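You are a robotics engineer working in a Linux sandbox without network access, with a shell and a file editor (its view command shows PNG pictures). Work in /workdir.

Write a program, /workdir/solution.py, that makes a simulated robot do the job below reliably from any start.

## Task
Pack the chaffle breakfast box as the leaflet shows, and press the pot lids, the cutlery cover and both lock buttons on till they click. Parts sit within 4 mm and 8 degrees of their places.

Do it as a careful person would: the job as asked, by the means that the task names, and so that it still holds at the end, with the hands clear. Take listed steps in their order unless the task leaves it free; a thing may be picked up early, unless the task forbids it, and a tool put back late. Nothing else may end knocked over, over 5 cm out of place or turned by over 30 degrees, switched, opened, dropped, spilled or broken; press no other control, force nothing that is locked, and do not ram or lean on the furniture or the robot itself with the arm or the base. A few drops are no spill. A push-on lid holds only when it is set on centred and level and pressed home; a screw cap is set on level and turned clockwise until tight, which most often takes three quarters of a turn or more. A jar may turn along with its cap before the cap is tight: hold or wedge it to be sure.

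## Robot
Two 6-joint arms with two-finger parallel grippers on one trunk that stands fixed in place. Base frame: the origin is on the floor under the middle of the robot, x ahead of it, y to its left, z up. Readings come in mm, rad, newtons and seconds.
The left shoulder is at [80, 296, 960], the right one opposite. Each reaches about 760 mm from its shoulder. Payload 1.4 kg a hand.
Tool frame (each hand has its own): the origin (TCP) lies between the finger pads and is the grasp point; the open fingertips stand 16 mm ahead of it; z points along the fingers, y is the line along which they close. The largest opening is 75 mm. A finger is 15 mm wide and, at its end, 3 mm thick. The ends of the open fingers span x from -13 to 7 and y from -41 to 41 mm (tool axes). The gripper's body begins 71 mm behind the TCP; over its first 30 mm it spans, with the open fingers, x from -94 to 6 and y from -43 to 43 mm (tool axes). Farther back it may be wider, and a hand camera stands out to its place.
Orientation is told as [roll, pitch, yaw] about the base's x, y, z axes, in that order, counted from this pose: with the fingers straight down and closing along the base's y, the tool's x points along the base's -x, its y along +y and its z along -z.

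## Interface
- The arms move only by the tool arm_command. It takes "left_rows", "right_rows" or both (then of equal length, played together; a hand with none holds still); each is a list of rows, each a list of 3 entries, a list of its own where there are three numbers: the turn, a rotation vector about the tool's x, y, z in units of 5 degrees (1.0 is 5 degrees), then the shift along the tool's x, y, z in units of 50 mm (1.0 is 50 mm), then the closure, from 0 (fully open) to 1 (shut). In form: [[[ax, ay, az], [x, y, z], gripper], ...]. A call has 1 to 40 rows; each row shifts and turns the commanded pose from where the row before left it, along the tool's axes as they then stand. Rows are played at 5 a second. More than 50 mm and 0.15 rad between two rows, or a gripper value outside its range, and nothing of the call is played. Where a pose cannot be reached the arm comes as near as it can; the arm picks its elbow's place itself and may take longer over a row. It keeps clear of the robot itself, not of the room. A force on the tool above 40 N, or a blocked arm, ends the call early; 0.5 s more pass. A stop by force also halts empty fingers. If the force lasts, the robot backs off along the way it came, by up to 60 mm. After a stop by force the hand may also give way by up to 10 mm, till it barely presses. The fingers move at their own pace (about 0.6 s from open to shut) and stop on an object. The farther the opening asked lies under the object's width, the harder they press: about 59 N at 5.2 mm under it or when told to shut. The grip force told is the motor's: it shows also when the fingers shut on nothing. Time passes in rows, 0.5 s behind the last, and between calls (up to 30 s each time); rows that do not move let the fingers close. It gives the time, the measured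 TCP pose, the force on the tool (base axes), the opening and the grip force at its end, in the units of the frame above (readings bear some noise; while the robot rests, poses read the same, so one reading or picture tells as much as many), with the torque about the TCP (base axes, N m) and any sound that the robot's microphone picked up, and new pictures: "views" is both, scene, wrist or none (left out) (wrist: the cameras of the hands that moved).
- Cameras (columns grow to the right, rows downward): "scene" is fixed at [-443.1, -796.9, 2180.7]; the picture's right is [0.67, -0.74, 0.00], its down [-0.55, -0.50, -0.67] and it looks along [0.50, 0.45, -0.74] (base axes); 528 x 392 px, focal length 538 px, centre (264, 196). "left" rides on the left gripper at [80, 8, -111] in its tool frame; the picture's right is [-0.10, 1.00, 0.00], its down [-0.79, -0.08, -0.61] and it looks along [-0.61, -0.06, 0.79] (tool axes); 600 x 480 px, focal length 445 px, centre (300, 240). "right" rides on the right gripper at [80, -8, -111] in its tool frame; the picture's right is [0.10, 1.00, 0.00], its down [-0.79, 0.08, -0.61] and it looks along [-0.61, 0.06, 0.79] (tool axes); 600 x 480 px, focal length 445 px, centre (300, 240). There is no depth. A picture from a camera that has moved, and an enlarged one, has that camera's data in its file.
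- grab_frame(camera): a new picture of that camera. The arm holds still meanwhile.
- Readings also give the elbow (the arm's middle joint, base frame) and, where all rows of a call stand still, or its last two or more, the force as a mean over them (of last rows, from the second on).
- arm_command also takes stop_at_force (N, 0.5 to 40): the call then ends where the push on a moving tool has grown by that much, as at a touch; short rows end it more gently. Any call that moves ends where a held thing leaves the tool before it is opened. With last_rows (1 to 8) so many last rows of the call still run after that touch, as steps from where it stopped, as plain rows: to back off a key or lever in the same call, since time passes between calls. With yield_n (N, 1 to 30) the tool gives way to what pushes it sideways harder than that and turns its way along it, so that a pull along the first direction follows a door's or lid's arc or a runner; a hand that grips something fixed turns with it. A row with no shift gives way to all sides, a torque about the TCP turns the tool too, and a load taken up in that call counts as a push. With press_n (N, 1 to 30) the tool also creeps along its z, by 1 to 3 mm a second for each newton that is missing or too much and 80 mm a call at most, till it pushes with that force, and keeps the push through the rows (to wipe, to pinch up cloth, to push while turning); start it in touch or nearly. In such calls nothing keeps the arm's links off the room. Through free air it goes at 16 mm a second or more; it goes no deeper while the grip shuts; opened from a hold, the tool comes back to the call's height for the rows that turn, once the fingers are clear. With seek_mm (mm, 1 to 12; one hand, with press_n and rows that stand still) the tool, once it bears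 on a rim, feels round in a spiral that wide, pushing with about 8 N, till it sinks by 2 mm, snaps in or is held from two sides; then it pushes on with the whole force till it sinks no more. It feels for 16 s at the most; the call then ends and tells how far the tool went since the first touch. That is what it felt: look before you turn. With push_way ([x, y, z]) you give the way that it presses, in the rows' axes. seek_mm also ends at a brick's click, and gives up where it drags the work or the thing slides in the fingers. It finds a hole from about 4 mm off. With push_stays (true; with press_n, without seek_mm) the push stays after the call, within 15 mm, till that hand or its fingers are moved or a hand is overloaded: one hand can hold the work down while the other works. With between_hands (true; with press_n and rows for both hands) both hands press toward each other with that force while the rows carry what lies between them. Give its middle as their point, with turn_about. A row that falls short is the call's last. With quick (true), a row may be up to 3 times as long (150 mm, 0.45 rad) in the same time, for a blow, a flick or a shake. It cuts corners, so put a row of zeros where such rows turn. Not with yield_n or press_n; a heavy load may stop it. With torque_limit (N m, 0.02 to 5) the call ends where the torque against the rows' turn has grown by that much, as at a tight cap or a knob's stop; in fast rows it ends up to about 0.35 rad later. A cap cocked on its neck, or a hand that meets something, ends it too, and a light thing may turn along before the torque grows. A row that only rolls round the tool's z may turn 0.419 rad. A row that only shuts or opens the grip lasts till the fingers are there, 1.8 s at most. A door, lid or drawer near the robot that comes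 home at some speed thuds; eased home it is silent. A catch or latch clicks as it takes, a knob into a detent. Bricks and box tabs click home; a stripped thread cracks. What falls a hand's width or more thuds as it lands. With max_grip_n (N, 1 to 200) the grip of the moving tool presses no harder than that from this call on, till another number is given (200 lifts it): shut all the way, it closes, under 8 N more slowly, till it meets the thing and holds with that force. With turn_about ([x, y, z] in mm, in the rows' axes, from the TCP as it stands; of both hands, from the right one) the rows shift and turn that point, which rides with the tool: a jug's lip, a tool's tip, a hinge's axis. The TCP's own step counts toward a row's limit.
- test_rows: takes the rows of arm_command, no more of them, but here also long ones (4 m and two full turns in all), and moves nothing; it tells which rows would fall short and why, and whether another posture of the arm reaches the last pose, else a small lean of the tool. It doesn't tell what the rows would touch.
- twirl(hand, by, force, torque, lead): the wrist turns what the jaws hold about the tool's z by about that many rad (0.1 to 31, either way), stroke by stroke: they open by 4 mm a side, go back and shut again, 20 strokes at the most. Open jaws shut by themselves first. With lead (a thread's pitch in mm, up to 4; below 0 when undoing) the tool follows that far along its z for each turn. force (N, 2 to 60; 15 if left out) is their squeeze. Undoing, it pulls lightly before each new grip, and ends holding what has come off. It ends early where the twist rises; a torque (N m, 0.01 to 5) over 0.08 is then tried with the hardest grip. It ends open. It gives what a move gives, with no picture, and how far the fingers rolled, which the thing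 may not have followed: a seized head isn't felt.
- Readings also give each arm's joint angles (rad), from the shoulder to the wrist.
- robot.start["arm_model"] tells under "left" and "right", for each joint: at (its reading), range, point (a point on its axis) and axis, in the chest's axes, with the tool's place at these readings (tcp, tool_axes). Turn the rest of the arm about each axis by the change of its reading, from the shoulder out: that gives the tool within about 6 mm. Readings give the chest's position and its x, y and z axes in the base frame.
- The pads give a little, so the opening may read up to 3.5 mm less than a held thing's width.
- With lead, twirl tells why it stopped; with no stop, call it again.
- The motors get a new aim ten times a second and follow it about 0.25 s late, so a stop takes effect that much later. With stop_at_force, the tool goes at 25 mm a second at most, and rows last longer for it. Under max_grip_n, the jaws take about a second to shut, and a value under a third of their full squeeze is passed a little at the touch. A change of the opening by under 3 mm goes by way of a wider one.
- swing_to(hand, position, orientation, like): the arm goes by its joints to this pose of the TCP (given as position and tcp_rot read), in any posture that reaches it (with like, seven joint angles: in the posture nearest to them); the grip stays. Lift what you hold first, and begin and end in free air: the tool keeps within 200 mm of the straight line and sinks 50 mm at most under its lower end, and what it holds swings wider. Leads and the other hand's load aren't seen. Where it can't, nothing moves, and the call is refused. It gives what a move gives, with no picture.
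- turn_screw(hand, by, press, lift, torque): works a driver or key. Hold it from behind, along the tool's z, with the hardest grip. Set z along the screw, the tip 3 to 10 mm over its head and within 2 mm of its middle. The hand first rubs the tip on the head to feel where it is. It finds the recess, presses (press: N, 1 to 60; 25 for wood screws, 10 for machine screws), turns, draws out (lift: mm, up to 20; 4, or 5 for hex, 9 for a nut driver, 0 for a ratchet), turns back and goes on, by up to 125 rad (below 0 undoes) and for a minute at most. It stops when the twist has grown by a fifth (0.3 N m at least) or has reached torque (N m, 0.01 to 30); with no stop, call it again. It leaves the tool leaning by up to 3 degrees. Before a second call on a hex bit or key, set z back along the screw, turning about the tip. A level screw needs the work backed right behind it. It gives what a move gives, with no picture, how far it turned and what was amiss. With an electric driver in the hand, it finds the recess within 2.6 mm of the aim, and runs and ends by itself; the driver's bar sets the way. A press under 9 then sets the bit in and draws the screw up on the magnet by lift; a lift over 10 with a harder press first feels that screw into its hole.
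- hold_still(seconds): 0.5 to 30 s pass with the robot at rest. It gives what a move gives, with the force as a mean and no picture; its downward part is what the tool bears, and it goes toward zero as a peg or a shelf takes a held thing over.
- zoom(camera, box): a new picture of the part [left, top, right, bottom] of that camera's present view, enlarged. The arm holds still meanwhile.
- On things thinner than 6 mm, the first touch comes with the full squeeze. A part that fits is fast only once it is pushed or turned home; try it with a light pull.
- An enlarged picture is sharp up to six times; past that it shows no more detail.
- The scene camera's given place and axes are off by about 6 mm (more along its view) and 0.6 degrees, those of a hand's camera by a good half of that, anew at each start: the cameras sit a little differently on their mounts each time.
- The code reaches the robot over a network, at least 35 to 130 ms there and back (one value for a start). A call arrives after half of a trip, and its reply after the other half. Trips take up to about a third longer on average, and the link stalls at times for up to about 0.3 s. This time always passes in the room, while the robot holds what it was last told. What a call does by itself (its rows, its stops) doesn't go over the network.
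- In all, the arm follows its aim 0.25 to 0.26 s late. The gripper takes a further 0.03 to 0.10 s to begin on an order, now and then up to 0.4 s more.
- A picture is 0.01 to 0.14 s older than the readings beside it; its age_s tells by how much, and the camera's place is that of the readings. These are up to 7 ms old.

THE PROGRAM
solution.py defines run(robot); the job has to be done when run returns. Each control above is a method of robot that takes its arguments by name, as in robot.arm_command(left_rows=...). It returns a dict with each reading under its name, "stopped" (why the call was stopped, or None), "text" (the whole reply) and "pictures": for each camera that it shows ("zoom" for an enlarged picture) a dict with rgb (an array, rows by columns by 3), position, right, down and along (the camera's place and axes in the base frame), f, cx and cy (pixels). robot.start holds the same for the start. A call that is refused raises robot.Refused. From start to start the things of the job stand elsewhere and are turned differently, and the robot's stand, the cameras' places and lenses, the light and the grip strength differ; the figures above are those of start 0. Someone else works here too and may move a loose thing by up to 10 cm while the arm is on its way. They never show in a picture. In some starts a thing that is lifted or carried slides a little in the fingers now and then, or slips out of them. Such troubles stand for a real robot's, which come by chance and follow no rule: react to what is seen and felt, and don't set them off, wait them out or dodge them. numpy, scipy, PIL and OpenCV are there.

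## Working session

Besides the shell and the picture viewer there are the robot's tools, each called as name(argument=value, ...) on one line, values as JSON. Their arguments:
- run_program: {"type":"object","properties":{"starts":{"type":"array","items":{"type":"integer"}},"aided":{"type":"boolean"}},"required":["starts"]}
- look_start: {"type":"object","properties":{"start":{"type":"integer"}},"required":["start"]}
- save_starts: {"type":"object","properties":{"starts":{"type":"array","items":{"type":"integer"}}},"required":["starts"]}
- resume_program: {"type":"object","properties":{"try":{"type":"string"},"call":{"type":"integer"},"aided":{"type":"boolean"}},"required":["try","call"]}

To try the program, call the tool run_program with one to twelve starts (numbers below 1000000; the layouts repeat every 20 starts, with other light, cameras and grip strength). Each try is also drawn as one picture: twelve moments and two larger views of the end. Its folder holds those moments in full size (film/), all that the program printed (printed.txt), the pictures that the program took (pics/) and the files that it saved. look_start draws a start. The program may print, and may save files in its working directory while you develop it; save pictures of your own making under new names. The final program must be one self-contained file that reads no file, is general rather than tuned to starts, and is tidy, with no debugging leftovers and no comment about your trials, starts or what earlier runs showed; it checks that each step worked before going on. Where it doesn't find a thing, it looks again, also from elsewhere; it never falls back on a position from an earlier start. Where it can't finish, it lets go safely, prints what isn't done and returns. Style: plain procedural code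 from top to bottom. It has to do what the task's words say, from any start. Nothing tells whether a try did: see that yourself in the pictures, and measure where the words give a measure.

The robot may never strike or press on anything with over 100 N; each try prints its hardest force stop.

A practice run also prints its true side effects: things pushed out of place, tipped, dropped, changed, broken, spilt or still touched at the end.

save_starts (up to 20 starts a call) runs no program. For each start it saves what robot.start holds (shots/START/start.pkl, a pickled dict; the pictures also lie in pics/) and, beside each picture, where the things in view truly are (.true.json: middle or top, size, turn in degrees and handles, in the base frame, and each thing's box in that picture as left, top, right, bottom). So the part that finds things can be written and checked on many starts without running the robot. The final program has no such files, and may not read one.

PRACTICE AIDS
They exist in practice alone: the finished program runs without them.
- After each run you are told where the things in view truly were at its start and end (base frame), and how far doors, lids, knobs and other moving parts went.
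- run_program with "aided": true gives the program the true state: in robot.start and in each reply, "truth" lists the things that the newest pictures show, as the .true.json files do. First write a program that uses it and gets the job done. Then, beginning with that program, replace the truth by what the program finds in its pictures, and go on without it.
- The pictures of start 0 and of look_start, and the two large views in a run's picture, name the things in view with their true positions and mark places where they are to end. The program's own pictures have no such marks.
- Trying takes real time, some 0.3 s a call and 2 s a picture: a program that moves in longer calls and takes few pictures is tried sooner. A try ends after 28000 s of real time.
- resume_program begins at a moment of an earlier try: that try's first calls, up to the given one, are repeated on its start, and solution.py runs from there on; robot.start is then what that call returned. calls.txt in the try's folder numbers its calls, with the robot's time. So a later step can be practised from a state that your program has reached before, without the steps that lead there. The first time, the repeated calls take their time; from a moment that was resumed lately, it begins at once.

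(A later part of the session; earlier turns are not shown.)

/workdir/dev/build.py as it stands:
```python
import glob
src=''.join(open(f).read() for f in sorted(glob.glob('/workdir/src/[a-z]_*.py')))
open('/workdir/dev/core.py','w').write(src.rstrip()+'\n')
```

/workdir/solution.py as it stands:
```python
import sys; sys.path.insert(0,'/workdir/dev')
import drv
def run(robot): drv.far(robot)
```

```bash
cd /workdir; sed -i 's/drv.far(robot)/drv.main(robot,99)/' solution.py; python3 dev/build.py; cat src/k_job.py src/j_handling.py
```

```text
# ---------------------------------------------------------------- the job

# The leaflet's steps in their order: the part, what it goes on, and its seat there.
STEPS = ([('long divider', 'box', shift(z=FLOOR) @ about(2, np.pi / 2))]
         + [('short divider', 'box', shift(x, y, FLOOR)) for x, y in zip((-55, 55), DIVIDER_ROWS)]
         + [('sausage', 'box', shift(55.2, y, FLOOR + 0.2)) for y in SAUSAGE_ROWS[::-1]]
         + [('ice pack', 'box', shift(-55.2, 66.2, FLOOR))]
         + [('chaffle', 'box', shift(-55.2, y, FLOOR)) for y in CHAFFLE_ROWS]
         + [(pot, 'box', shift(x, RING_ROW, FLOOR)) for pot, x in zip(('syrup pot', 'cheese pot'), RINGS)]
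         + [('pot lid', pot, shift(z=29)) for pot in ('syrup pot', 'cheese pot')]
         + [('lid', 'box', shift(z=RIM))]
         + [('button', 'box', shift(x, 0, RIM + 4.9)) for x in PINS]
         + [('fork', 'lid', shift(0, 11.8, 4.2)), ('spoon', 'lid', shift(0, -11.8, 4.2)), ('cover', 'lid', shift(z=7.3))])
FLAT = ('dividers', 'lid', 'ice pack', 'rack', 'cover', 'board', 'cheese pot', 'syrup pot', 'fork', 'spoon', 'pot lid', 'button')
FIXED = ('rack', 'board', 'stand')


def lacking(name):
    return max(sum(step[0] == name for step in STEPS), 1) - sum(part['kind'] == name for part in PARTS)


def take_stock():
    """Looks over the table and finds all that is on it."""
    y = WORLD['box']['pose'][1, 3]
    views = survey((260, y - 520), (830, y + 600))
    map_table(views)
    low, high = table_corners()
    for names, flat in ((FLAT, True), (('ice pack', 'chaffle', 'sausage'), False)):
        for name in filter(lacking, names):
            PARTS.extend(dict(kind=name, pose=pose, hand=None) for pose in find(name, views, low - 40, high + 40, lacking(name), flat))
        if flat:
            recalibrate(views, list(PARTS))
    for stand in [part for part in PARTS if part['kind'] == 'dividers']:
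        stand['kind'] = 'stand'
        PARTS.extend(dict(kind=name, pose=stand['pose'] @ pose, hand=None, on=stand) for name, pose in IN_STAND)
    for name, _, _ in STEPS:
        if lacking(name):
            PARTS.append(dict(kind=name, pose=None, hand=None))
            look_for(PARTS[-1])


def choose_pick(part, task):
    """The hand and the grip for picking a part up, if any: one that can set it down too, or else pass it on."""
    name, maps, options = part['kind'], relief(), []
    taken = {hand: leavings(hand, name, task) for hand in SIDE}
    for hand in hands_for(part['pose']):
        grips = picks(hand, part, maps)
        if len(grips['mark']):
            options.append((top_mark(grips) - 20, hand, grips))
            if len(taken[hand]['mark']) and grips['sound'][0]:
                both = improved(hand, name, varied(grips, 250), [taking(part, maps), task])
                options.append((top_mark(both), hand, both))
    for mark, hand, grips in list(options):
        hope = mark + 20 + top_mark(taken[OTHER[hand]]) - 8
        if 'leave' not in grips and grips['sound'][:1].any() and hope > max(option[0] for option in options) and KINDS[name]['size'][0] > 60:
            plan = plan_handover(hand, name, grips, taken[OTHER[hand]], maps)
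            if plan:
                options.append((plan['mark'] - 9.5, hand, plan['given']))
    if not options:
        return None, None
    _, hand, grips = max(options, key=lambda option: (option[2]['sound'][:1].any(), option[0]))
    return hand, some_of(grips, [0])


def change_grip(part, task, direct):
    """Passes a held part on, or stands it on the table, if that makes for a better grip; tells whether it did."""
    hand, name, maps = part['hand'], part['kind'], relief()
    taken, large = leavings(OTHER[hand], name, task), KINDS[name]['size'][0] > 60
    if large and top_mark(taken) - 7.5 > top_mark(direct):
        plan = plan_handover(hand, name, in_hand(part), taken, maps)
        if plan and plan['taken']['mark'][0] - 7.5 > top_mark(direct):
            hand_over(part, plan)
            return True
    if len(direct['mark']):
        return False
    if large and not len(taken['mark']) or 'divider' in name or part['which'] and name != 'lid':
        grips = best_of(square_grips(name, 1500))
        plan = plan_handover(hand, name, in_hand(part), some_of(grips, grips['which'] == 0), maps)
        if plan:
            hand_over(part, plan)
            return True
    park = parking(part, maps, [OTHER[hand] if len(taken['mark']) else hand])
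    way = way_down(part, park)
    if not len(way['mark']):
        raise Setback(f'there is no way to set the {name} down')
    set_down(part, park, way['leave'])
    return True


def recover(trouble):
    """Gets the hands clear after a setback and finds what has been lost."""
    print('trying again, because', trouble)
    for hand, arm in ARMS.items():
        update_held()
        if arm['part'] and arm['opening'] < arm['part']['width'] - 5.5:
            arm['part']['lost'] = True
            let_go(hand, 15)
        if headroom(hand, true_joints(hand)[None], relief())[0] < 0:
            rise(hand, 20)
    for hand, arm in ARMS.items():
        if not arm['part'] and arm_gap(hand, true_joints(hand)) < 60:
            travel(hand, home(hand))
    for part in PARTS:
        if part is WORLD['box'] and part['pose'] is None:
            return
        if part.get('lost') or part['pose'] is None:
            look_for(part)
            part['lost'] = False


def persist(action, *arguments, tries=8):
    """Does an action, and tries it anew after each setback."""
    trouble = None
    for _ in range(tries):
        try:
            if trouble:
                recover(trouble)
            return action(*arguments)
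        except Setback as setback:
            trouble = setback
    raise trouble


def take_up(part, task_for):
    """Picks a part up with a task in mind; a far one is first drawn near enough for a sound grip."""
    while True:
        hand, grips = choose_pick(part, task_for(relief([part])))
        far = min(norm((centre_of(part) - shoulder(h))[:2]) for h in SIDE) > 520
        awkward = hand and ('leave' not in grips or (part['pose'] @ grips['tool'][0])[2, 2] > -0.57)
        if hand and grips['sound'][0] and not (awkward and 'place' not in lowest(part)) or not far or part.get('fetches', 0) >= 4:
            break
        fetch(part)
        part['fetches'] = part.get('fetches', 0) + 1
    if not hand:
        raise Setback(f'no hand can get hold of the {part["kind"]}')
    pick_up(hand, part, grips)


def deliver(part, task_for, base=None):
    """Takes a part to where a task wants it, changing the grip on the way if need be; returns the hand that left it."""
    for _ in range(4):
        if not part['hand']:
            take_up(part, task_for)
        hand, task = part['hand'], task_for(relief())
        way = way_down(part, task)
        if top_mark(way) > 2.5 or not change_grip(part, task, way):
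            set_down(part, task, way['leave'], base)
            return hand
    raise Setback(f'no grip serves for the {part["kind"]}')


def box_goal():
    """Where the box is within easy reach with few things in the way, and those things."""
    box, others = WORLD['box']['pose'], standing([WORLD['box']])
    dx, dy = (v.ravel() for v in np.meshgrid(np.arange(0., -200, -5), np.arange(-100., 101, 10)))
    corners = apply(shift(dx, dy) @ box, panel(-55, 55, -65, 65, 0))[..., :2]
    far = np.min([norm(corners - shoulder(hand)[:2]) for hand in SIDE], 0).max(1)
    costs = (np.maximum(far - 500, 0) / 18) ** 2 + np.hypot(dx, dy) / 300 + 0.3 * (np.hypot(dx, dy) > 0)
    costs[box[0, 3] + dx - 105 < table_corners()[0][0]] = np.inf
    shares, in_way = np.linspace(0.2, 1, 5)[:, None], []
    for part in others:
        points = apply(part['pose'], KINDS[part['kind']]['cloud'])
        local = abs(apply(inverse(shift(dx * shares, dy * shares) @ box), points)[..., :2]) - [111 + 24 * (points[:, 2].max() > TABLE + 48), 83]
        gaps = local.max(-1).min(-1)
        in_way.append((gaps.min(0) < min(6, gaps[:, dx ** 2 + dy ** 2 == 0].min() - 1)) | (gaps[-1] < (6 if part['kind'] in FIXED else 15)))
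        costs += in_way[-1] * (100 if part['kind'] in FIXED or 'divider' in part['kind'] else 1 + KINDS[part['kind']]['size'][0] / 150)
    k = costs.argmin()
    return shift(dx[k], dy[k]) @ box, [part for part, hit in zip(others, in_way) if hit[k] and part['kind'] not in FIXED]


def drag_box(goal):
    """Draws the box over the table by its wall."""
    box, maps, options = WORLD['box'], relief(), []
    move = shift(*(goal - box['pose'])[:2, 3], 0)
    for hand in hands_for(box['pose']):
        grips = picks(hand, box, maps)
        ease = comfort(hand, move @ box['pose'] @ grips['tool'])
        options.append((hand, best_of({**grips, 'mark': np.where(ease > 0.2, grips['mark'] + ease, -np.inf)}, 1)))
    hand, grips = max(options, key=lambda option: top_mark(option[1]))
    if not len(grips['mark']):
        raise Setback('no hand can get hold of the box')
    grab(hand, box, grips)
    drag(hand, move @ tool_pose(hand), box, move @ box['pose'])
    last_look(hand, box, tool_pose(hand) @ shift(z=HOVER), relief())


def bring_box_near():
    """Draws the box to where the arms reach into all of it, having put aside what is in the way."""
    box = WORLD['box']
    goal, in_way = box_goal()
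    if norm((goal - box['pose'])[:2, 3]) < 8:
        return
    lane = [solid(np.vstack([apply(pose, block(-135, 135, -95, 95, 0, RIM)) for pose in (box['pose'], goal)]))]
    for part in in_way:
        deliver(part, lambda maps: parking(part, maps, list(SIDE), lane))
    drag_box(goal)


def seat_error(part, seat):
    """How far (mm) and by what angle (degrees) a part is off its seat."""
    shape, pose = KINDS[part['kind']], part['on']['pose'] @ seat
    turned_by = norm(unscrew(inverse(pose) @ part['pose'] @ shape['alike'])[:, 3:]).min()
    return (centre_of(part) - apply(pose, [shape['middle']])[0]), turned_by / DEG


def pack(part, base, seat):
    """Puts a part into its seat and makes sure that it sits there."""
    hand = deliver(part, lambda maps: seating(part, base['pose'] @ seat, maps), base)
    views = look_at_both(hand, part, base, [true_joints(hand)])
    seated, free = (fit_part(part, views, resting(part, 3, 4, loose))[2] for loose in (0.6, 4))
    support = observe(views, bearers(base) + [(part, resting(part, 3, 4, 0.6 if seated > min(free - 0.1, 0.7) else 4))])[1][-1]
    miss, angle = seat_error(part, seat)
    if not part['clicked'] or part['kind'] not in PRESSED:
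        if support < 0.35:
            part.update(lost=True, on=None)
            raise Setback(f'the {part["kind"]} is not in its seat')
        if norm(np.maximum(miss, [-99, -99, 0])) > 3.4 or angle > 7:
            raise Setback(f'the {part["kind"]} sits {norm(miss):.1f} mm and {angle:.0f} degrees off')
    part['done'] = True


def do_step(name, on, seat):
    """One step of the leaflet, with the part of its kind that is best to be had."""
    base = next(part for part in PARTS if part['kind'] == on)
    spare = [part for part in PARTS if part['kind'] == name and not part.get('done')]

    def distance(part):
        return min(norm(centre_of(part) - shoulder(hand)) for hand in SIDE) * (-1 if 'divider' in name else 1)
    pack(min(spare, key=lambda part: (not part['hand'], part.get('on') is not base, distance(part))), base, seat)
    if name == 'lid':
        lid = next(part for part in PARTS if part['kind'] == 'lid')
        lid['pose'] = lid['pose'] @ about(2, np.pi * ((inverse(base['pose']) @ lid['pose'])[0, 0] < 0))


# ---------------------------------------------------------------- handling a part

SQUEEZE = {'sausage': 25, 'chaffle': 25, 'syrup pot': 35, 'cheese pot': 35}
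ENTRY = {'long divider': 58, 'short divider': 58, 'sausage': 9, 'ice pack': 58, 'chaffle': 15, 'syrup pot': 7, 'cheese pot': 7,
         'pot lid': 9, 'lid': 16, 'button': 11, 'fork': 13, 'spoon': 13, 'cover': 10}
PRESSED = ('pot lid', 'button', 'cover')


def hands_for(pose):
    return [hand for hand in SIDE if norm((pose[:3, 3] - shoulder(hand))[:2]) < 800]


def hover_over(hand, tool, least, maps):
    """The lowest pose, at least so far above a tool pose, in which the hand and its load are clear of everything."""
    tools = shift(z=np.r_[np.arange(least, 135, 8), np.arange(least, 0, -8)]) @ tool
    q = solve_joints(hand, tools)
    good = np.flatnonzero(joint_room(hand, q) > 0.005)
    if not len(good):
        return tool
    return tools[good[np.minimum(headroom(hand, q[good], maps), 4).argmax()]]


def rise(hand, least=HOVER, speed=90.):
    slide(hand, hover_over(hand, tool_pose(hand), least, relief()), speed)


def lower(hand, goal, heights, point=(0, 0, 0)):
    """Goes down by way of heights above a pose until something is in the way; tells how far above the pose it ends."""
    for height in heights:
        slide(hand, shift(z=height) @ goal, 40.)
        left = (apply(tool_pose(hand), [point]) - apply(goal, [point]))[0, 2]
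        if left > height + 5.5:
            break
    return left


def press(hand, goal, point, heard):
    """Pushes a point that rides with the tool down, harder and harder, until there has been a new click."""
    arm, aside = ARMS[hand], np.zeros(3)
    for force in (6, 11, 16, 21, 26):
        spot = apply(tool_pose(hand), [point])[0]
        miss = spot - apply(goal, [point])[0]
        aside = aside - 0.5 * miss * [1, 1, 0]
        q = solve_joints(hand, shift(*aside[:2], miss[2]) @ goal)
        if joint_room(hand, q) < 0 or norm(miss[:2]) > 6 or WORLD['heard'] > heard:
            break
        torques = joint_screws(hand, links(hand, q)).T @ np.r_[0, 0, -force, np.cross(spot, [0, 0, -force])]
        aim = np.clip(read_joints(hand, q) + arm['sag'] + torques / STIFFNESS + STICTION * np.tanh(torques / 500), LOW, HIGH)
        if norm((links(hand, aim)[6] - links(hand, arm['q'])[6])[:3, 3]) > 80:
            break
        send(hand, in_rows(hand, [arm['aim'], aim], 0.15), rest=1)
    slide(hand, shift(z=1) @ goal)


def attach(hand, part, grips, grasp):
    """Notes that a hand holds a part; of the turns that leave the part alike, it is taken to be upright to the hand."""
    grasps = grasp @ KINDS[part['kind']]['alike']
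    part.update(hand=hand, on=None, grasp=grasps[grasps[:, 2, 2].round(3).argmin()], which=grips['which'][0], width=grips['width'][0])
    ARMS[hand]['part'] = part


def let_go(hand, spare):
    part = ARMS[hand]['part']
    update_held()
    grip(hand, part['width'] + spare)
    ARMS[hand]['part'] = part['hand'] = None


def in_hand(part):
    """The grip in which a part is held, as a table of one."""
    return dict(which=np.array([part['which']]), grip=inverse(part['grasp'])[None], width=np.array([part['width']]), mark=np.zeros(1))


def check_hold(part, views):
    """Gives the part up for lost unless it is felt and seen between the fingers."""
    hand = part['hand']
    if ARMS[hand]['opening'] < part['width'] - 5.5 or not still_held(part, views):
        let_go(hand, 15)
        part['lost'] = True
        raise Setback(f'the {part["kind"]} is not in the {hand} hand')


def last_look(hand, part, tool, maps):
    """Finds a part anew from close to a tool pose; returns what leads from the hand's computed pose to its true one."""
    views, base = [look_ahead(hand, part, hover_over(hand, tool, HOVER, maps), maps)], part.get('on')
    loose = 1.5 if part['pose'][2, 3] > TABLE + 1.5 and not base or part['kind'] in ('chaffle', 'sausage') else 0.5
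    for movers in ([lowest(part), part], [part], []):
        warps, supports = observe(views, bearers(base) + [(part, resting(part, 3, 3, loose))])
        if supports[-1] > 0.45:
            return warps[hand]
        if not any(find_again(mover, views) for mover in movers):
            break
    lowest(part)['lost'] = part['lost'] = True
    raise Setback(f'the {part["kind"]} is not where it was')


def grab(hand, part, grips):
    """Brings the fingers round a part, after a last look at it, and shuts them; returns the part's pose in the hand."""
    name, maps = part['kind'], relief()
    tool, opening = (v[0, 0] for v in taking(part, maps)['tools'](grips, grips['take']))
    on_part, before, width, span = inverse(part['pose']) @ tool, centre_of(part), grips['width'][0], grips['span'][0]
    grip(hand, opening)
    goal = inverse(last_look(hand, part, tool, maps)) @ part['pose'] @ on_part
    maps = relief()
    if comfort(hand, goal) < 0 or norm(centre_of(part) - before) > 25 or not clearance((part['pose'] @ on_part)[None], np.array([opening]), maps):
        raise Setback(f'the {name} has shifted')
    hover = hover_over(hand, goal, HOVER, maps)
    if norm(unscrew(inverse(tool_pose(hand)) @ hover) * [1, 1, 1, 100, 100, 100]) > 10:
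        travel(hand, solve_joints(hand, hover), maps)
    depth = max(apply(part['pose'], KINDS[name]['hull'])[:, 2].max() - apply(goal, fingers(opening))[:, 2].min(), 0)
    settle(hand, shift(z=min(depth + 4, HOVER)) @ goal, 1.2, 3)
    if lower(hand, goal, np.linspace(depth, 0, int(depth / 14) + 2)[1:]) > 5:
        raise Setback(f'the fingers met something beside the {name}')
    settle(hand, goal, 1., 3, 30.)
    grip(hand, 0, min(SQUEEZE.get(name, 200), 200 if grips['sound'][0] else 15))
    turn = unscrew(inverse(grips['grip'][0]) @ grips['tool'][0]) * np.clip((span - ARMS[hand]['opening']) / max(span - width - 2, 0.1), 0, 1)
    grasp = screw(unscrew(inverse(tool_pose(hand)) @ goal) * [1, 0, 1, 0, 1, 0]) @ screw(turn) @ inverse(on_part)
    pushed = lowest(part) if lowest(part)['kind'] == 'stand' else part
    follow(pushed, upright(tool_pose(hand) @ grasp @ inverse(part['pose']), centre_of(part)) @ pushed['pose'])
    if not width - 5.5 < ARMS[hand]['opening'] < span + 5:
        grip(hand, opening)
        raise Setback(f'the fingers did not shut on the {name}')
    attach(hand, part, grips, grasp)
    return grasp


def upright(move, point):
    """What is left of a move if a point keeps its height and only turns about the vertical count."""
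    return shift(*apply(move, [point])[0, :2], 0) @ about(2, unscrew(move)[5]) @ shift(*-point[:2], 0)


def pick_up(hand, part, grips):
    grab(hand, part, grips)
    if not grips['sound'][0]:
        slide(hand, hover_over(hand, tool_pose(hand), 30, [WORLD['fixtures']]), 30.)
        grip(hand, 0, SQUEEZE.get(part['kind'], 200))
    rise(hand, HOVER if grips['sound'][0] else 10, 60.)
    check_hold(part, [take(hand)])


def drag(hand, tool, load, pose):
    """Draws what the hand holds over the table, which brings a load to a pose, and lets go."""
    handle = ARMS[hand]['part']
    before = handle['pose']
    try:
        slide(hand, shift(z=1) @ tool, 45.)
        settle(hand, tool, 1.5, 2, 30.)
    finally:
        let_go(hand, 12)
        handle['pose'] = before
        follow(load, pose)
    rise(hand)


def fetch(part):
    """Turns a far part toward the arm and draws it nearer over the table. A divider's stand comes along, but not far."""
    load, maps = lowest(part), relief()
    options = [(hand, handle, picks(hand, handle, maps)) for handle in riders(load) or [part] for hand in hands_for(handle['pose'])]
    hand, handle, grips = max(options, key=lambda option: top_mark(option[2]))
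    if not len(grips['mark']):
        raise Setback(f'no hand can get hold of the {part["kind"]}')
    place, base = load.setdefault('place', load['pose']), handle.get('on')
    grasp = grab(hand, handle, some_of(grips, [0]))
    handle_on, part_on = (inverse(load['pose']) @ p['pose'] for p in (handle, part))
    if ARMS[hand]['opening'] < grips['width'][0] + 3:
        grip(hand, 0, SQUEEZE.get(handle['kind'], 200))
    middle, inward = centre_of(load), unit(shoulder(hand)[:2] - centre_of(load)[:2])
    ahead, aside, turn = RANDOM.uniform([0, -1, -1], [1, 1, 1], (2500, 3)).T * RANDOM.choice([0.4, 1], 2500)
    ahead[0] = aside[0] = turn[0] = 0
    if base:
        across = load['pose'][:2, 1] * np.sign(load['pose'][:2, 1] @ inward)
        moves = (screw(np.outer(turn, [0, 0, 0, 0, 0, 0.3]))[:, :2, :2] @ across) * 45 * ahead[:, None]
    else:
        moves = 140 * ahead[:, None] * inward + 60 * aside[:, None] * inward[::-1] * [1, -1]
    poses = shift(*(middle[:2] + moves).T, 0) @ about(2, turn * (0.6 if base else 1.)) @ shift(*-middle[:2], 0) @ load['pose']
    away = (poses @ part_on @ shift(*KINDS[part['kind']]['middle']))[:, :2, 3] - shoulder(hand)[:2]
    askew = np.arccos(np.minimum(abs((unit(away) * (poses @ part_on)[:, :2, 0]).sum(1)), 1))
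    worth = -np.maximum(norm(away), 490) / 25 - 2 * askew * np.clip((norm(away) - 500) / 80, 0, 1) - 0.2 * abs(turn)
    if base:
        strayed = unscrew(inverse(place) @ poses)
        worth -= np.maximum(norm(strayed[:, :2]) - 38, 0) + np.maximum(abs(strayed[:, 5]) / DEG - 22, 0)
    tools, start = poses @ handle_on @ inverse(grasp), tool_pose(hand)
    handle['on'] = base
    cloud, maps = with_riders(load)['cloud'], relief([load, *riders(load)])
    for share in (1, 0.75, 0.5, 0.25):
        some = np.flatnonzero(np.isfinite(worth))
        between = start @ screw(share * unscrew(inverse(start) @ tools[some]))
        free = above(shift(z=3) @ load['pose'] @ screw(share * unscrew(inverse(load['pose']) @ poses[some])), cloud, maps[1]) > 0
        free &= (comfort(hand, between) > 0) & (comfort(hand, shift(z=HOVER * (share == 1)) @ between) > 0)
        free[free] = clearance(shift(z=2) @ between[free], np.full(free.sum(), grips['width'][0] + 12 * (share == 1)), maps) > 0
        worth[some[~free]] = -np.inf
    best = worth.argmax()
    drag(hand, tools[best] if np.isfinite(worth[best]) else start, load, poses[best])


def hand_over(part, plan):
    """Passes a part to the other hand."""
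    giver, name, grips = part['hand'], part['kind'], plan['taken']
    taker, maps = OTHER[giver], relief()
    grip(taker, grips['width'][0] + 18)
    travel(giver, solve_joints(giver, plan['pose'] @ inverse(part['grasp'])), maps)
    travel(taker, solve_joints(taker, plan['pose'] @ grips['grip'][0] @ shift(z=-APPROACH)), maps, rest=1)
    views, before = [take(giver), take(taker)], inverse(part['grasp'])
    check_hold(part, views)
    warps, _ = observe(views, [(part, gripped(part))])
    if norm((inverse(part['grasp']) - before)[:3, 3]) > 4:
        raise Setback(f'the {name} has slid in the fingers')
    goal = inverse(warps[taker]) @ warps[giver] @ part['pose'] @ grips['grip'][0]
    settle(taker, goal @ shift(z=-28), 1.2, 3)
    if norm(settle(taker, goal, 1., 4, 40.)) > 4:
        slide(taker, goal @ shift(z=-APPROACH))
        raise Setback(f'the {taker} hand met the {name}')
    grip(taker, 0, SQUEEZE.get(name, 200))
    if abs(ARMS[taker]['opening'] - grips['width'][0]) > 5.5:
        grip(taker, grips['width'][0] + 18)
        slide(taker, goal @ shift(z=-APPROACH))
        raise Setback(f'the {taker} hand did not get the {name}')
    let_go(giver, 14)
    attach(taker, part, grips, inverse(grips['grip'][0]))
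    slide(giver, hover_back(giver))
    travel(giver, home(giver), maps)
    check_hold(part, [take(taker)])


def hover_back(hand):
    """The pose farthest back along the fingers that the arm can take."""
    tools = tool_pose(hand) @ shift(z=-np.arange(APPROACH + 10, 0, -10))
    return tools[(joint_room(hand, solve_joints(hand, tools)) > 0).argmax()]


def way_down(part, task):
    """The best way of setting a part down as it is held, in a table that is empty if there is none."""
    best = with_task(part['hand'], in_hand(part), task, more=6)
    if len(best['mark']):
        best = together(best, with_task(part['hand'], in_hand(part), task, best['leave'], more=4))
    return best_of(best, 1)


def bearers(base):
    """A part and what it sits on, with their priors, from the bottom up."""
    if base is None:
        return []
    return bearers(base.get('on')) + [(base, resting(base, 1.5, 0.6, 0.2) if base['kind'] in ('box', 'lid') else resting(base, 1.5, 2))]


def look_at_both(hand, part, base, busy):
    """Pictures of a part and of the place for it from both hands."""
    update_held()
    cloud = KINDS[part['kind']]['cloud']
    cloud = cloud[::len(cloud) // 20 + 1]
    spots = np.vstack([apply(links(hand, q)[6] @ part['grasp'], cloud) for q in busy] if part['hand'] else [apply(part['pose'], cloud)])
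    return (watch(OTHER[hand], spots + [0, 0, 1], busy, around(part)) if base else []) + [take(hand)]


def set_down(part, task, way, base=None):
    """Sets a held part down: into a seat on a base, or on the table."""
    hand, name = part['hand'], part['kind']
    pose, drop = task['poses'](way)[0], task['drop'](way)[0]
    seat = inverse(base['pose']) @ pose if base else pose
    entry = max(ENTRY[name] if base else 0, drop)
    maps, heard = relief(), WORLD['heard']
    tool = shift(z=drop) @ pose @ inverse(part['grasp'])
    travel(hand, solve_joints(hand, hover_over(hand, tool, max(task['lift'] - drop, 10), maps)), maps, rest=1)
    for attempt in range(6):
        before = inverse(part['grasp'])
        views = look_at_both(hand, part, base, [true_joints(hand), solve_joints(hand, tool)])
        check_hold(part, views)
        warps, supports = observe(views, bearers(base) + [(part, gripped(part))])
        if base and max(supports[:2 if base['kind'] == 'lid' else 1]) < 0.4:
            WORLD['box']['lost'] = True
            raise Setback('the box is not where it was')
        slid = norm(unscrew(part['grasp'] @ before) * [1, 1, 1, 40, 40, 40]) > 5
        goal = inverse(warps[hand]) @ (base['pose'] if base else np.eye(4)) @ seat @ inverse(part['grasp'])
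        if comfort(hand, shift(z=drop) @ goal) < 0 or slid and not np.isfinite(task['judge'](hand, in_hand(part), way)).all():
            raise Setback(f'the {name} has slid in the fingers')
        goal = shift(*RANDOM.normal(size=2) * 0.4 * max(attempt - 1, 0)) @ goal
        point = apply(part['grasp'], [KINDS[name]['middle']])[0]
        settle(hand, shift(z=entry + 4) @ goal, 0.6, 6, 50., point)
        end = drop if drop > 0.5 else -3.5
        heights = [h for h in (entry - 2, entry - 7, *np.linspace(entry - 7, end, int(entry / 16) + 2)[1:-1]) if h > end + 2] + [end]
        if lower(hand, goal, heights, point) < drop + 3 or name in PRESSED and base:
            break
        slide(hand, shift(z=entry + 10) @ goal)
    else:
        rise(hand, 10)
        raise Setback(f'the {name} does not go in')
    if name in PRESSED and base:
        press(hand, goal, point, heard)
    elif drop <= 0.5:
        slide(hand, shift(z=(tool_pose(hand) - goal)[2, 3]) @ goal)
    let_go(hand, 4 if base else 10)
    part.update(pose=(base['pose'] if base else np.eye(4)) @ seat, on=base, clicked=WORLD['heard'] > heard)
    rise(hand, 40)
```

run_program(starts=[7,9,11,5])

```text
start 7: the program ran to its end; ended at 1404 s after 1087 calls; force stops 0; side effects: none; picture: runs/020_start7/film.png
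truly, at the start (base frame, mm): breakfast box middle [564.0, -3.0, 778.0], turned -88.0 degrees; long divider middle [631.0, 238.0, 775.0], turned -65.0 degrees; short divider middle [602.0, 225.0, 775.0], turned -65.0 degrees; short divider middle [573.0, 211.0, 775.0], turned -65.0 degrees; ice pack middle [716.0, 284.0, 766.0], turned 117.0 degrees; chaffle half middle [333.0, 170.0, 763.0], turned -95.0 degrees; chaffle half middle [346.0, 308.0, 763.0], turned -109.0 degrees; chaffle half middle [466.0, 391.0, 772.0], turned 110.0 degrees; chaffle half middle [529.0, 431.0, 763.0], turned -82.0 degrees; sausage link middle [692.0, 484.0, 750.0], turned -10.0 degrees; syrup pot middle [407.0, 12.0, 759.0], turned -124.0 degrees; cream cheese pot middle [462.0, -184.0, 759.0], turned -87.0 degrees; breakfast box lid middle [598.0, -300.0, 748.0], turned -90.0 degrees; travel fork middle [389.0, -342.0, 744.0], turned -90.0 degrees; travel spoon middle [326.0, -350.0, 744.0], turned -93.0 degrees; pot lid middle [353.0, -212.0, 745.0], turned -69.0 degrees
truly, at the end (base frame, mm): breakfast box middle [581.0, -153.0, 778.0], turned 169.0 degrees; breakfast box lid middle [579.0, -152.0, 810.0], turned -10.0 degrees; travel fork middle [576.0, -160.0, 814.0], turned 170.0 degrees; travel spoon middle [326.0, -350.0, 744.0], turned -93.0 degrees; cutlery cover middle [460.0, -330.0, 746.0], turned -90.0 degrees; lock button middle [460.0, -129.0, 815.0], turned -18.0 degrees; sausage board middle [422.0, 430.0, 744.0], turned -89.0 degrees; toast rack middle [448.0, 240.0, 751.0], turned -90.0 degrees; leaflet middle [804.0, -137.0, 873.0], turned -90.0 degrees; divider stand middle [598.0, 221.0, 752.0], turned -68.0 degrees
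gave up 17 the fork is not to be seen

start 9: the program ran to its end; ended at 1241 s after 902 calls; force stops 0; side effects: none; picture: runs/020_start9/film.png
truly, at the start (base frame, mm): breakfast box middle [521.0, -342.0, 778.0], turned -89.0 degrees; long divider middle [659.0, -118.0, 775.0], turned -113.0 degrees; short divider middle [630.0, -106.0, 775.0], turned -113.0 degrees; short divider middle [600.0, -93.0, 775.0], turned -113.0 degrees; ice pack middle [564.0, 21.0, 766.0], turned -165.0 degrees; chaffle half middle [289.0, -204.0, 763.0], turned 109.0 degrees; chaffle half middle [523.0, -132.0, 763.0], turned 106.0 degrees; chaffle half middle [665.0, 96.0, 763.0], turned 49.0 degrees; chaffle half middle [445.0, 144.0, 763.0], turned 156.0 degrees; sausage link middle [359.0, 81.0, 759.0], turned 80.0 degrees; sausage link middle [473.0, 12.0, 750.0], turned 114.0 degrees; syrup pot middle [359.0, -381.0, 759.0], turned -24.0 degrees; cream cheese pot middle [282.0, 26.0, 759.0], turned -179.0 degrees; breakfast box lid middle [544.0, -680.0, 748.0], turned -92.0 degrees; travel fork middle [349.0, -684.0, 744.0], turned -88.0 degrees; travel spoon middle [303.0, -700.0, 744.0], turned -90.0 degrees
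truly, at the end (base frame, mm): breakfast box middle [493.0, -237.0, 778.0], turned -91.0 degrees; long divider middle [493.0, -237.0, 771.0], turned 179.0 degrees; short divider middle [541.0, -183.0, 771.0], turned -90.0 degrees; ice pack middle [560.0, -184.0, 770.0], turned 89.0 degrees; chaffle half middle [519.0, -182.0, 767.0], turned 89.0 degrees; chaffle half middle [463.0, -183.0, 767.0], turned 89.0 degrees; chaffle half middle [435.0, -183.0, 767.0], turned 89.0 degrees; chaffle half middle [492.0, -183.0, 767.0], turned 89.0 degrees; breakfast box lid middle [492.0, -341.0, 823.0], turned -88.0 degrees; travel fork middle [349.0, -684.0, 744.0], turned -88.0 degrees; travel spoon middle [303.0, -700.0, 744.0], turned -90.0 degrees; cutlery cover middle [410.0, -680.0, 746.0], turned -90.0 degrees; lock button middle [348.0, -801.0, 747.0], turned -45.0 degrees; lock button middle [420.0, -567.0, 747.0], turned -173.0 degrees; linen caddy middle [503.0, 410.0, 771.0], turned -90.0 degrees; sausage board middle [388.0, 45.0, 744.0], turned -90.0 degrees
gave up 14 the lid is not to be seen

start 11: the program ran to its end; ended at 1387 s after 1019 calls; force stops 0; side effects: bb spoon on the floor; bb cover on the floor; bb lid is still touched; bb half1 does not stay where it was left; picture: runs/020_start11/film.png
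truly, at the start (base frame, mm): breakfast box middle [539.0, 62.0, 778.0], turned -95.0 degrees; long divider middle [581.0, 308.0, 775.0], turned -90.0 degrees; short divider middle [549.0, 308.0, 775.0], turned -90.0 degrees; short divider middle [517.0, 307.0, 775.0], turned -90.0 degrees; ice pack middle [679.0, 436.0, 766.0], turned -39.0 degrees; chaffle half middle [527.0, 435.0, 763.0], turned -120.0 degrees; chaffle half middle [294.0, 404.0, 763.0], turned -56.0 degrees; chaffle half middle [430.0, 416.0, 772.0], turned -78.0 degrees; chaffle half middle [273.0, 133.0, 763.0], turned 72.0 degrees; sausage link middle [334.0, 483.0, 756.0], turned 177.0 degrees; sausage link middle [519.0, 532.0, 750.0], turned 1.0 degrees; syrup pot middle [282.0, 247.0, 759.0], turned -79.0 degrees; cream cheese pot middle [379.0, 174.0, 759.0], turned 62.0 degrees; breakfast box lid middle [549.0, -263.0, 748.0], turned -90.0 degrees; travel fork middle [362.0, -275.0, 744.0], turned -90.0 degrees; travel spoon middle [400.0, -38.0, 744.0], turned 96.0 degrees
truly, at the end (base frame, mm): breakfast box middle [539.0, -240.0, 874.0], turned -171.0 degrees; breakfast box lid middle [538.0, -230.0, 905.0], turned -171.0 degrees; travel fork middle [544.0, -238.0, 909.0], turned -170.0 degrees; lock button middle [419.0, -250.0, 916.0], turned 129.0 degrees; lock button middle [661.0, -209.0, 902.0], turned -58.0 degrees; leaflet middle [752.0, -95.0, 873.0], turned -90.0 degrees; toast rack middle [398.0, 290.0, 751.0], turned -90.0 degrees; divider stand middle [549.0, 308.0, 752.0], turned -89.0 degrees; sausage board middle [401.0, 427.0, 744.0], turned -89.0 degrees
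gave up 18 the spoon is not to be seen

start 5: the program ran to its end; ended at 843 s after 667 calls; force stops 0; side effects: bb long is still touched; picture: runs/020_start5/film.png
truly, at the start (base frame, mm): breakfast box middle [584.0, -93.0, 778.0], turned -84.0 degrees; long divider middle [708.0, 158.0, 775.0], turned -91.0 degrees; short divider middle [676.0, 158.0, 775.0], turned -91.0 degrees; short divider middle [644.0, 159.0, 775.0], turned -91.0 degrees; ice pack middle [606.0, 343.0, 766.0], turned 87.0 degrees; chaffle half middle [317.0, 174.0, 763.0], turned -92.0 degrees; chaffle half middle [579.0, 121.0, 763.0], turned 120.0 degrees; chaffle half middle [422.0, 209.0, 749.0], turned -29.0 degrees; chaffle half middle [534.0, 355.0, 763.0], turned 128.0 degrees; sausage link middle [690.0, 373.0, 750.0], turned -33.0 degrees; sausage link middle [340.0, 320.0, 750.0], turned 34.0 degrees; syrup pot middle [400.0, -28.0, 759.0], turned 178.0 degrees; cream cheese pot middle [401.0, -87.0, 759.0], turned 97.0 degrees; breakfast box lid middle [595.0, -403.0, 748.0], turned -89.0 degrees; travel fork middle [394.0, -466.0, 744.0], turned -83.0 degrees; travel spoon middle [333.0, -470.0, 744.0], turned 103.0 degrees
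truly, at the end (base frame, mm): breakfast box middle [450.0, -147.0, 778.0], turned -90.0 degrees; long divider middle [444.0, -228.0, 849.0], turned -90.0 degrees; short divider middle [499.0, -93.0, 771.0], turned -90.0 degrees; short divider middle [493.0, -105.0, 791.0], turned -180.0 degrees; ice pack middle [606.0, 343.0, 766.0], turned 87.0 degrees; chaffle half middle [579.0, 121.0, 763.0], turned 120.0 degrees; chaffle half middle [534.0, 355.0, 763.0], turned 128.0 degrees; sausage link middle [690.0, 373.0, 750.0], turned -33.0 degrees; syrup pot middle [532.0, 214.0, 759.0], turned -148.0 degrees; cream cheese pot middle [356.0, -332.0, 759.0], turned 64.0 degrees; breakfast box lid middle [595.0, -403.0, 748.0], turned -89.0 degrees; travel fork middle [394.0, -466.0, 744.0], turned -83.0 degrees; travel spoon middle [333.0, -470.0, 744.0], turned 103.0 degrees; pot lid middle [329.0, -50.0, 745.0], turned 12.0 degrees; cutlery cover middle [460.0, -430.0, 746.0], turned -90.0 degrees; lock button middle [440.0, -286.0, 747.0], turned -10.0 degrees
gave up 2 the short divider does not go in
```

```bash
cd /workdir; cat dev/lg.py; for s in 7 9 11 5; do echo == $s; grep -E "STEP|!!!|GIVING" runs/020_start$s/log.txt | cut -c1-150; done
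```

```text
import sys,re
d,a,b=sys.argv[1],int(sys.argv[2]),int(sys.argv[3]) if len(sys.argv)>3 else int(sys.argv[2])
on=a<0
for l in open('/workdir/runs/%s/log.txt'%d):
    m=re.search(r'##### STEP (\d+)',l)
    if m: on=a<=int(m[1])<=b
    if on and 'way_down' not in l: print(re.sub(r' +',' ',l.rstrip()).replace('[ ','[').replace(' ]',']').replace('-0. ','0 ').replace('0. ','0 ').replace('0.]','0]')[:int(sys.argv[4]) if len(sys.argv)>4 else 230])
== 7
 228.6 c160 p45 ##### STEP 0 long divider
 269.5 c193 p51 ##### STEP 1 short divider
 305.9 c226 p57 ##### STEP 2 short divider
 347.9 c262 p63 ##### STEP 3 sausage
 387.4 c289 p69 ##### STEP 4 sausage
 428.4 c317 p71 recover !!! the left arm stopped: stopped in row 4 (left hand): the held thing left the tool; the commanded pose is now the measured o
 477.4 c357 p81 ##### STEP 5 ice pack
 537.4 c408 p88 ##### STEP 6 chaffle
 583.2 c441 p94 ##### STEP 7 chaffle
 627.3 c472 p100 ##### STEP 8 chaffle
 687.3 c525 p110 ##### STEP 9 chaffle
 744.0 c574 p120 ##### STEP 10 syrup pot
 749.7 c577 p121 recover !!! the syrup pot has shifted [16.1, 58.8]
 793.2 c610 p127 ##### STEP 11 cheese pot
 821.1 c633 p133 ##### STEP 12 pot lid
 859.6 c664 p139 ##### STEP 13 pot lid
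 904.9 c694 p145 ##### STEP 14 lid
 952.8 c728 p151 ##### STEP 15 button
 991.8 c758 p157 ##### STEP 16 button
1036.3 c794 p163 ##### STEP 17 fork
1074.9 c824 p169 recover !!! the fork is not in its seat [49.4, 11.6]
1172.8 c902 p207 recover !!! the fork is not to be seen [49.4, 15.0]
1218.5 c937 p224 recover !!! the fork is not where it was [49.4, 17.3]
1323.1 c1020 p265 recover !!! the fork is not to be seen [49.4, 18.7]
1404.3 c1087 p298 GIVING UP STEP 17 the fork is not to be seen
== 9
 200.3 c130 p54 ##### STEP 0 long divider
 235.2 c160 p60 ##### STEP 1 short divider
 288.3 c206 p68 ##### STEP 2 short divider
 335.9 c241 p74 ##### STEP 3 sausage
 378.1 c265 p80 ##### STEP 4 sausage
 422.1 c295 p86 ##### STEP 5 ice pack
 498.4 c359 p95 ##### STEP 6 chaffle
 539.6 c389 p101 ##### STEP 7 chaffle
 583.6 c421 p107 ##### STEP 8 chaffle
 619.2 c452 p113 ##### STEP 9 chaffle
 687.0 c497 p120 ##### STEP 10 syrup pot
 723.9 c522 p126 ##### STEP 11 cheese pot
 766.3 c549 p132 ##### STEP 12 pot lid
 808.9 c579 p138 ##### STEP 13 pot lid
 841.4 c607 p144 ##### STEP 14 lid
 869.8 c624 p148 recover !!! the lid is not in the right hand [75.3, 17.9]
 977.6 c704 p187 recover !!! the lid is not to be seen [75.3, 17.9]
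1064.9 c768 p219 recover !!! the lid is not to be seen [75.3, 17.9]
1150.2 c834 p252 recover !!! the lid is not to be seen [75.3, 17.9]
1240.6 c902 p286 GIVING UP STEP 14 the lid is not to be seen
== 11
 202.7 c132 p42 recover !!! the left arm stopped: out of reach [21.6, 55.8]
 210.4 c135 p42 ##### STEP 0 long divider
 236.4 c153 p46 recover !!! the box is not where it was [2.1, 55.8]
 288.1 c189 p56 ##### STEP 1 short divider
 327.6 c223 p62 ##### STEP 2 short divider
 371.7 c256 p68 ##### STEP 3 sausage
 411.1 c285 p74 ##### STEP 4 sausage
 448.6 c312 p80 ##### STEP 5 ice pack
 514.0 c362 p87 ##### STEP 6 chaffle
 560.1 c393 p93 ##### STEP 7 chaffle
 598.9 c423 p99 ##### STEP 8 chaffle
 642.5 c455 p105 ##### STEP 9 chaffle
 692.2 c488 p111 ##### STEP 10 syrup pot
 729.2 c518 p117 ##### STEP 11 cheese pot
 766.3 c544 p123 ##### STEP 12 pot lid
 810.2 c577 p129 ##### STEP 13 pot lid
 818.5 c581 p130 recover !!! the pot lid has shifted [49.2, 64.5]
 858.2 c612 p136 ##### STEP 14 lid
 900.0 c645 p142 ##### STEP 15 button
 940.3 c674 p148 ##### STEP 16 button
 977.6 c703 p154 ##### STEP 17 fork
1021.6 c743 p162 ##### STEP 18 spoon
1032.2 c746 p163 recover !!! the spoon is not where it was [49.2, 11.7]
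1136.0 c822 p200 recover !!! the spoon is not where it was [30.8, 12.5]
1228.0 c894 p236 recover !!! the spoon is not to be seen [30.8, 13.1]
1307.5 c957 p267 recover !!! the spoon is not to be seen [30.8, 14.0]
1386.4 c1019 p298 GIVING UP STEP 18 the spoon is not to be seen
== 5
 231.3 c162 p45 ##### STEP 0 long divider
 305.0 c216 p52 ##### STEP 1 short divider
 310.3 c219 p53 recover !!! the short divider is not where it was [23.3, 21.5]
 397.3 c291 p76 ##### STEP 2 short divider
 437.8 c323 p81 recover !!! the short divider is not in the right hand [17.1, 18.3]
 535.6 c399 p118 recover !!! the short divider is not to be seen [17.1, 18.3]
 617.5 c462 p149 recover !!! the short divider is not to be seen [17.1, 18.3]
 790.5 c614 p196 recover !!! the short divider does not go in [17.1, 2.1]
 842.8 c667 p208 GIVING UP STEP 2 the short divider does not go in
```

View /workdir/runs/020_start7/film.png

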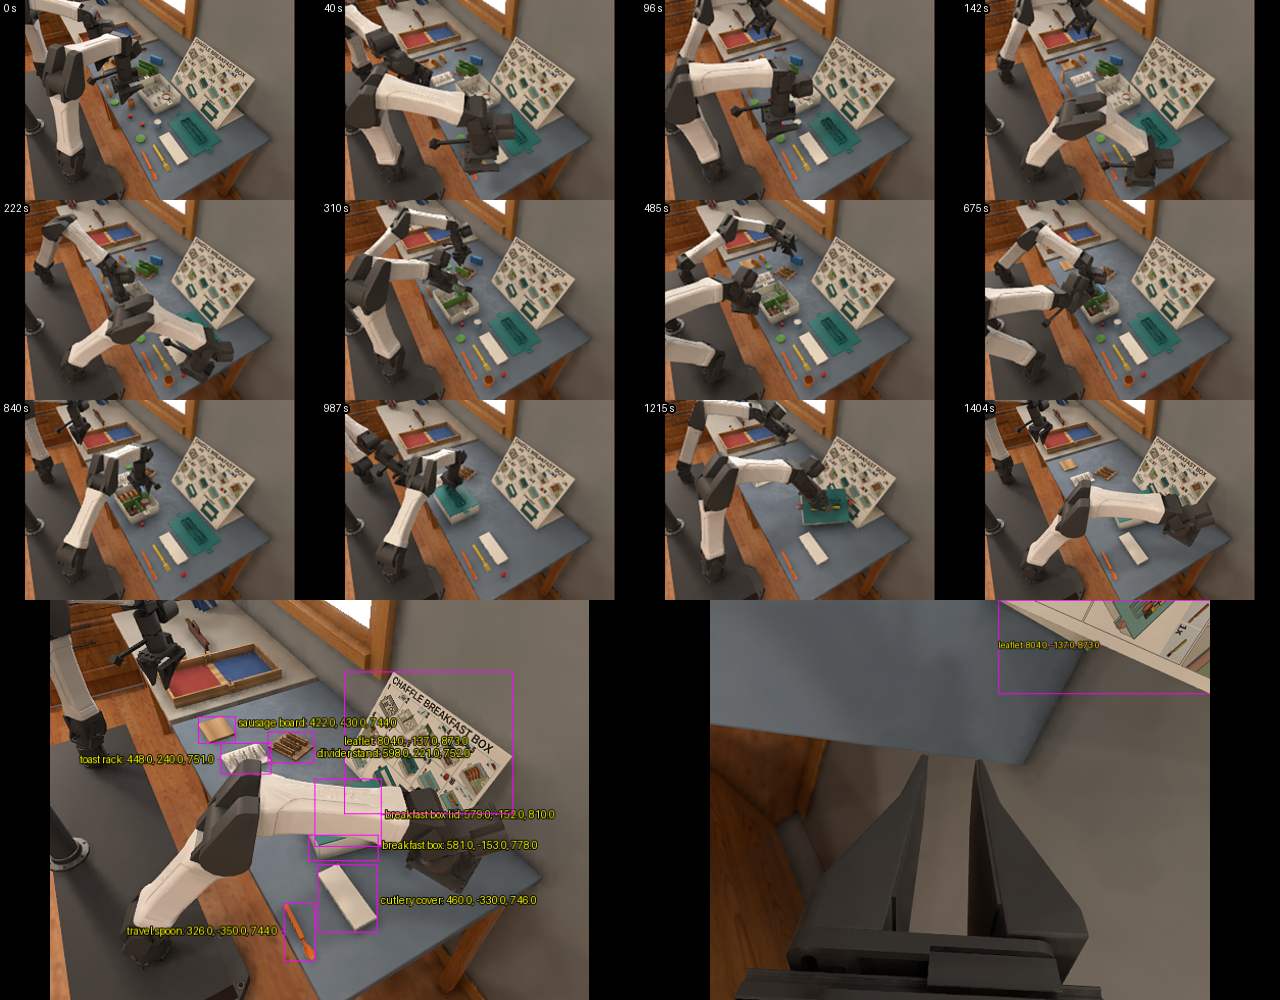

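```bash
cd /workdir; python3 dev/lg.py 020_start7 14 17 200 | head -120
```

```text
 904.9 c694 p145 ##### STEP 14 lid
 904.9 c694 p145 grab right lid [602. -299. 748.] mark 15.36 which 1 span 3 lean7 roll0 at [-2. -24. 24.] slant [0 0 0]
 911.2 c697 p146 observe lid s0.97 d[-1.8 -0.5 0.1 -0.1 0 0] warp [-0.1 0 0.2 0 0 0]
 914.8 c700 p146 settle -> [-0.3 -1.4 1.2]
 915.6 c701 p146 lower -> [0] left 0.73 F [-1. 0 0] xy [1.8 -1.3]
 918.2 c704 p146 settle -> [-0.8 0.6 -2.1]
 919.2 c705 p146 grab -> opening 2.70
 920.9 c707 p147 set_down right lid [432. 0 802.] drop 0.00 lean8 roll0
 936.2 c712 p149 observe box s0.90 d[-0.1 0.6 0 0 0 0.2] lid s0.78 d[0.8 -0.6 -0.1 -0.1 -0.1 -0.2] warp [-0.2 -0.2 0.4 0 0 -0]
 942.8 c718 p149 settle -> [0.8 1.1 0.4]
 946.4 c722 p149 lower -> [14. 9. 2.8 -3.5] left -0.68 F [5. 3. 1.] xy [0.7 0.9]
 950.0 c727 p151 observe box s0.96 d[-0.3 0 0 0 0 0] lid s0.89 d[0.5 0.2 -0.7 0.4 0 -0] warp [0.2 -0.4 -0.6 0.2 -0.1 -0]
 950.0 c727 p151 seat_error -> lid [-0.2 0.2 -0.7] 0.43
 952.8 c728 p151 === CHECKPOINT step 15 call 728 cpu 133
 952.8 c728 p151 ##### STEP 15 button
 952.8 c728 p151 grab right button [400 -143. 747.] mark 14.30 which 0 span 20 lean17 roll0 at [4. 0 19.] slant [0 0 0]
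 960.5 c731 p152 observe button s0.81 d[-0.7 0 0 0 0 0.2] warp [0 0 -0.1 0 0 0]
 964.3 c734 p152 settle -> [1.1 0.1 1.5]
 965.5 c735 p152 lower -> [0] left -1.21 F [-4. 0 1.] xy [-2.2 -0.5]
 968.2 c738 p152 grab -> opening 18.50
 970.3 c740 p153 set_down right button [427. 124. 807.] drop 0.00 lean17 roll0
 974.2 c743 p155 observe box s0.83 d[0.1 0 0 0 0 -0] button s1.00 d[0.4 0.1 0 0.7 0.2 0.1] warp [0.2 0.2 -0.2 0 0 -0]
 981.8 c750 p155 lower -> [9. 4. -3.5] left 1.19 F [-6. -4. 2.] xy [-0.3 -0.1]
 981.8 c750 p155 press right
 983.6 c752 p155 TEXT heard: snap
 986.5 c753 p155 press -> 1 [-0.7 0.1 1.4]
 989.1 c757 p157 observe box s0.82 d[-0.2 -0.2 0 0 0 -0] button s1.00 d[0.7 0.2 0 0 0 -0.7] warp [0.1 0.3 0.1 0 0 0]
 989.1 c757 p157 seat_error -> button [-0.6 -0.5 0] 1.12
 991.8 c758 p157 === CHECKPOINT step 16 call 758 cpu 139
 991.8 c758 p157 ##### STEP 16 button
 991.8 c758 p157 grab right button [435. -460 747.] mark 16.94 which 0 span 20 lean0 roll0 at [3. 0 19.] slant [0 0 0]
 998.1 c761 p158 observe button s1.00 d[-0.5 -1.2 -0.2 0 0 -0.3] warp [-0.1 0 -0.5 0 0 -0]
1001.3 c764 p158 settle -> [-1.7 0.3 -0.4]
1002.3 c765 p158 lower -> [0] left 0.56 F [-2. 2. 2.] xy [-1.1 -0.1]
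1005.2 c768 p158 grab -> opening 18.50
1006.7 c770 p159 set_down right button [438. -122. 807.] drop 0.00 lean0 roll0
1014.1 c774 p161 still_held True slid [2.1 -0.2 -0.6 0 -6.6 0]
1014.1 c774 p161 observe box s0.59 d[0.7 -0.3 0 0 0 -0.1] button s0.93 d[0.2 0 0.1 0.3 -0.1 -0] warp [0 0.5 -0.2 0 0 0]
1020.9 c780 p161 settle -> [-1. 0.6 -0.1]
1023.5 c783 p161 lower -> [9. 4. -3.5] left 0.53 F [4. 0 4.] xy [1.3 0.7]
1023.5 c783 p161 press right
1029.2 c788 p161 TEXT heard: snap
1031.6 c789 p161 press -> 1 [-0.3 0.4 0.2]
1034.0 c793 p163 observe box s0.48 d[0.7 0.1 0 0 0 -0.1] button s1.00 d[0.2 0.1 0 0 0 -0.3] warp [0.2 0.4 0.1 0 0 0]
1034.0 c793 p163 seat_error -> button [0.2 0.5 0.1] 2.46
1036.3 c794 p163 === CHECKPOINT step 17 call 794 cpu 144
1036.3 c794 p163 ##### STEP 17 fork
1036.3 c794 p163 grab right fork [394. -342. 744.] mark 15.20 which 0 span 11 lean5 roll0 at [4. 0 18.] slant [0 0 0]
1042.6 c797 p164 observe fork s0.95 d[0.6 0.5 -0.2 0 0 -0.1] warp [-0.1 0 -0.5 0 0 -0]
1046.0 c800 p164 lower -> [0] left -0.69 F [0 0 1.] xy [-2.4 -0.3]
1048.7 c803 p164 grab -> opening 10.00
1050.2 c805 p165 set_down right fork [444. 0 805.] drop 0.00 lean5 roll0
1061.9 c810 p167 observe box s0.80 d[-1. 0 0 0 0 0.1] lid s0.88 d[-1.1 0.4 -0.1 0 0 0.3] fork s0.92 d[-0.2 0.5 0.5 0 0 -0.1] warp [0.3 0 -0.2 0 -0.1 0]
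1068.8 c816 p167 settle -> [-1.4 -1.5 -3.2]
1071.4 c819 p167 lower -> [11. 6. -3.5] left 0.30 F [-1. -1. 3.] xy [0.7 2.]
1074.9 c824 p169 observe box s0.72 d[0.2 -4.3 0 0 0 0.3] lid s0.47 d[0.6 0.4 0.2 0 -0.1 0.2] fork s0.32 d[0 0 0 0 0 0] warp [0.3 -1.5 -0.6 0 -0.1 -0.2]
1074.9 c824 p169 seat_error -> fork [-0.4 0.5 -0.2] 0.18
1074.9 c824 p169 recover !!! the fork is not in its seat [49.4, 11.6]
1080.5 c826 p169 look_for fork
1123.7 c865 p188 TEXT heard: thud
1172.8 c902 p207 recover !!! the fork is not to be seen [49.4, 15.0]
1172.8 c902 p207 look_for fork
1209.6 c934 p223 look_for -> [677. -164. 745.] [0 0 1.]
1209.6 c934 p223 grab right fork [677. -164. 745.] mark 8.02 which 0 span 12 lean47 roll3 at [-13. 0 15.] slant [-3. 0 5.]
1218.5 c937 p224 observe fork s0.02 d[0 0 0 0 0 0] warp [0 0 0 0 0 0]
1218.5 c937 p224 find_again -> fork False [677. -164. 745.] 152.56
1218.5 c937 p224 find_again -> fork False [677. -164. 745.] 152.56
1218.5 c937 p224 recover !!! the fork is not where it was [49.4, 17.3]
1218.5 c937 p224 look_for fork
1323.1 c1020 p265 recover !!! the fork is not to be seen [49.4, 18.7]
1323.1 c1020 p265 look_for fork
1404.3 c1087 p298 GIVING UP STEP 17 the fork is not to be seen
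```

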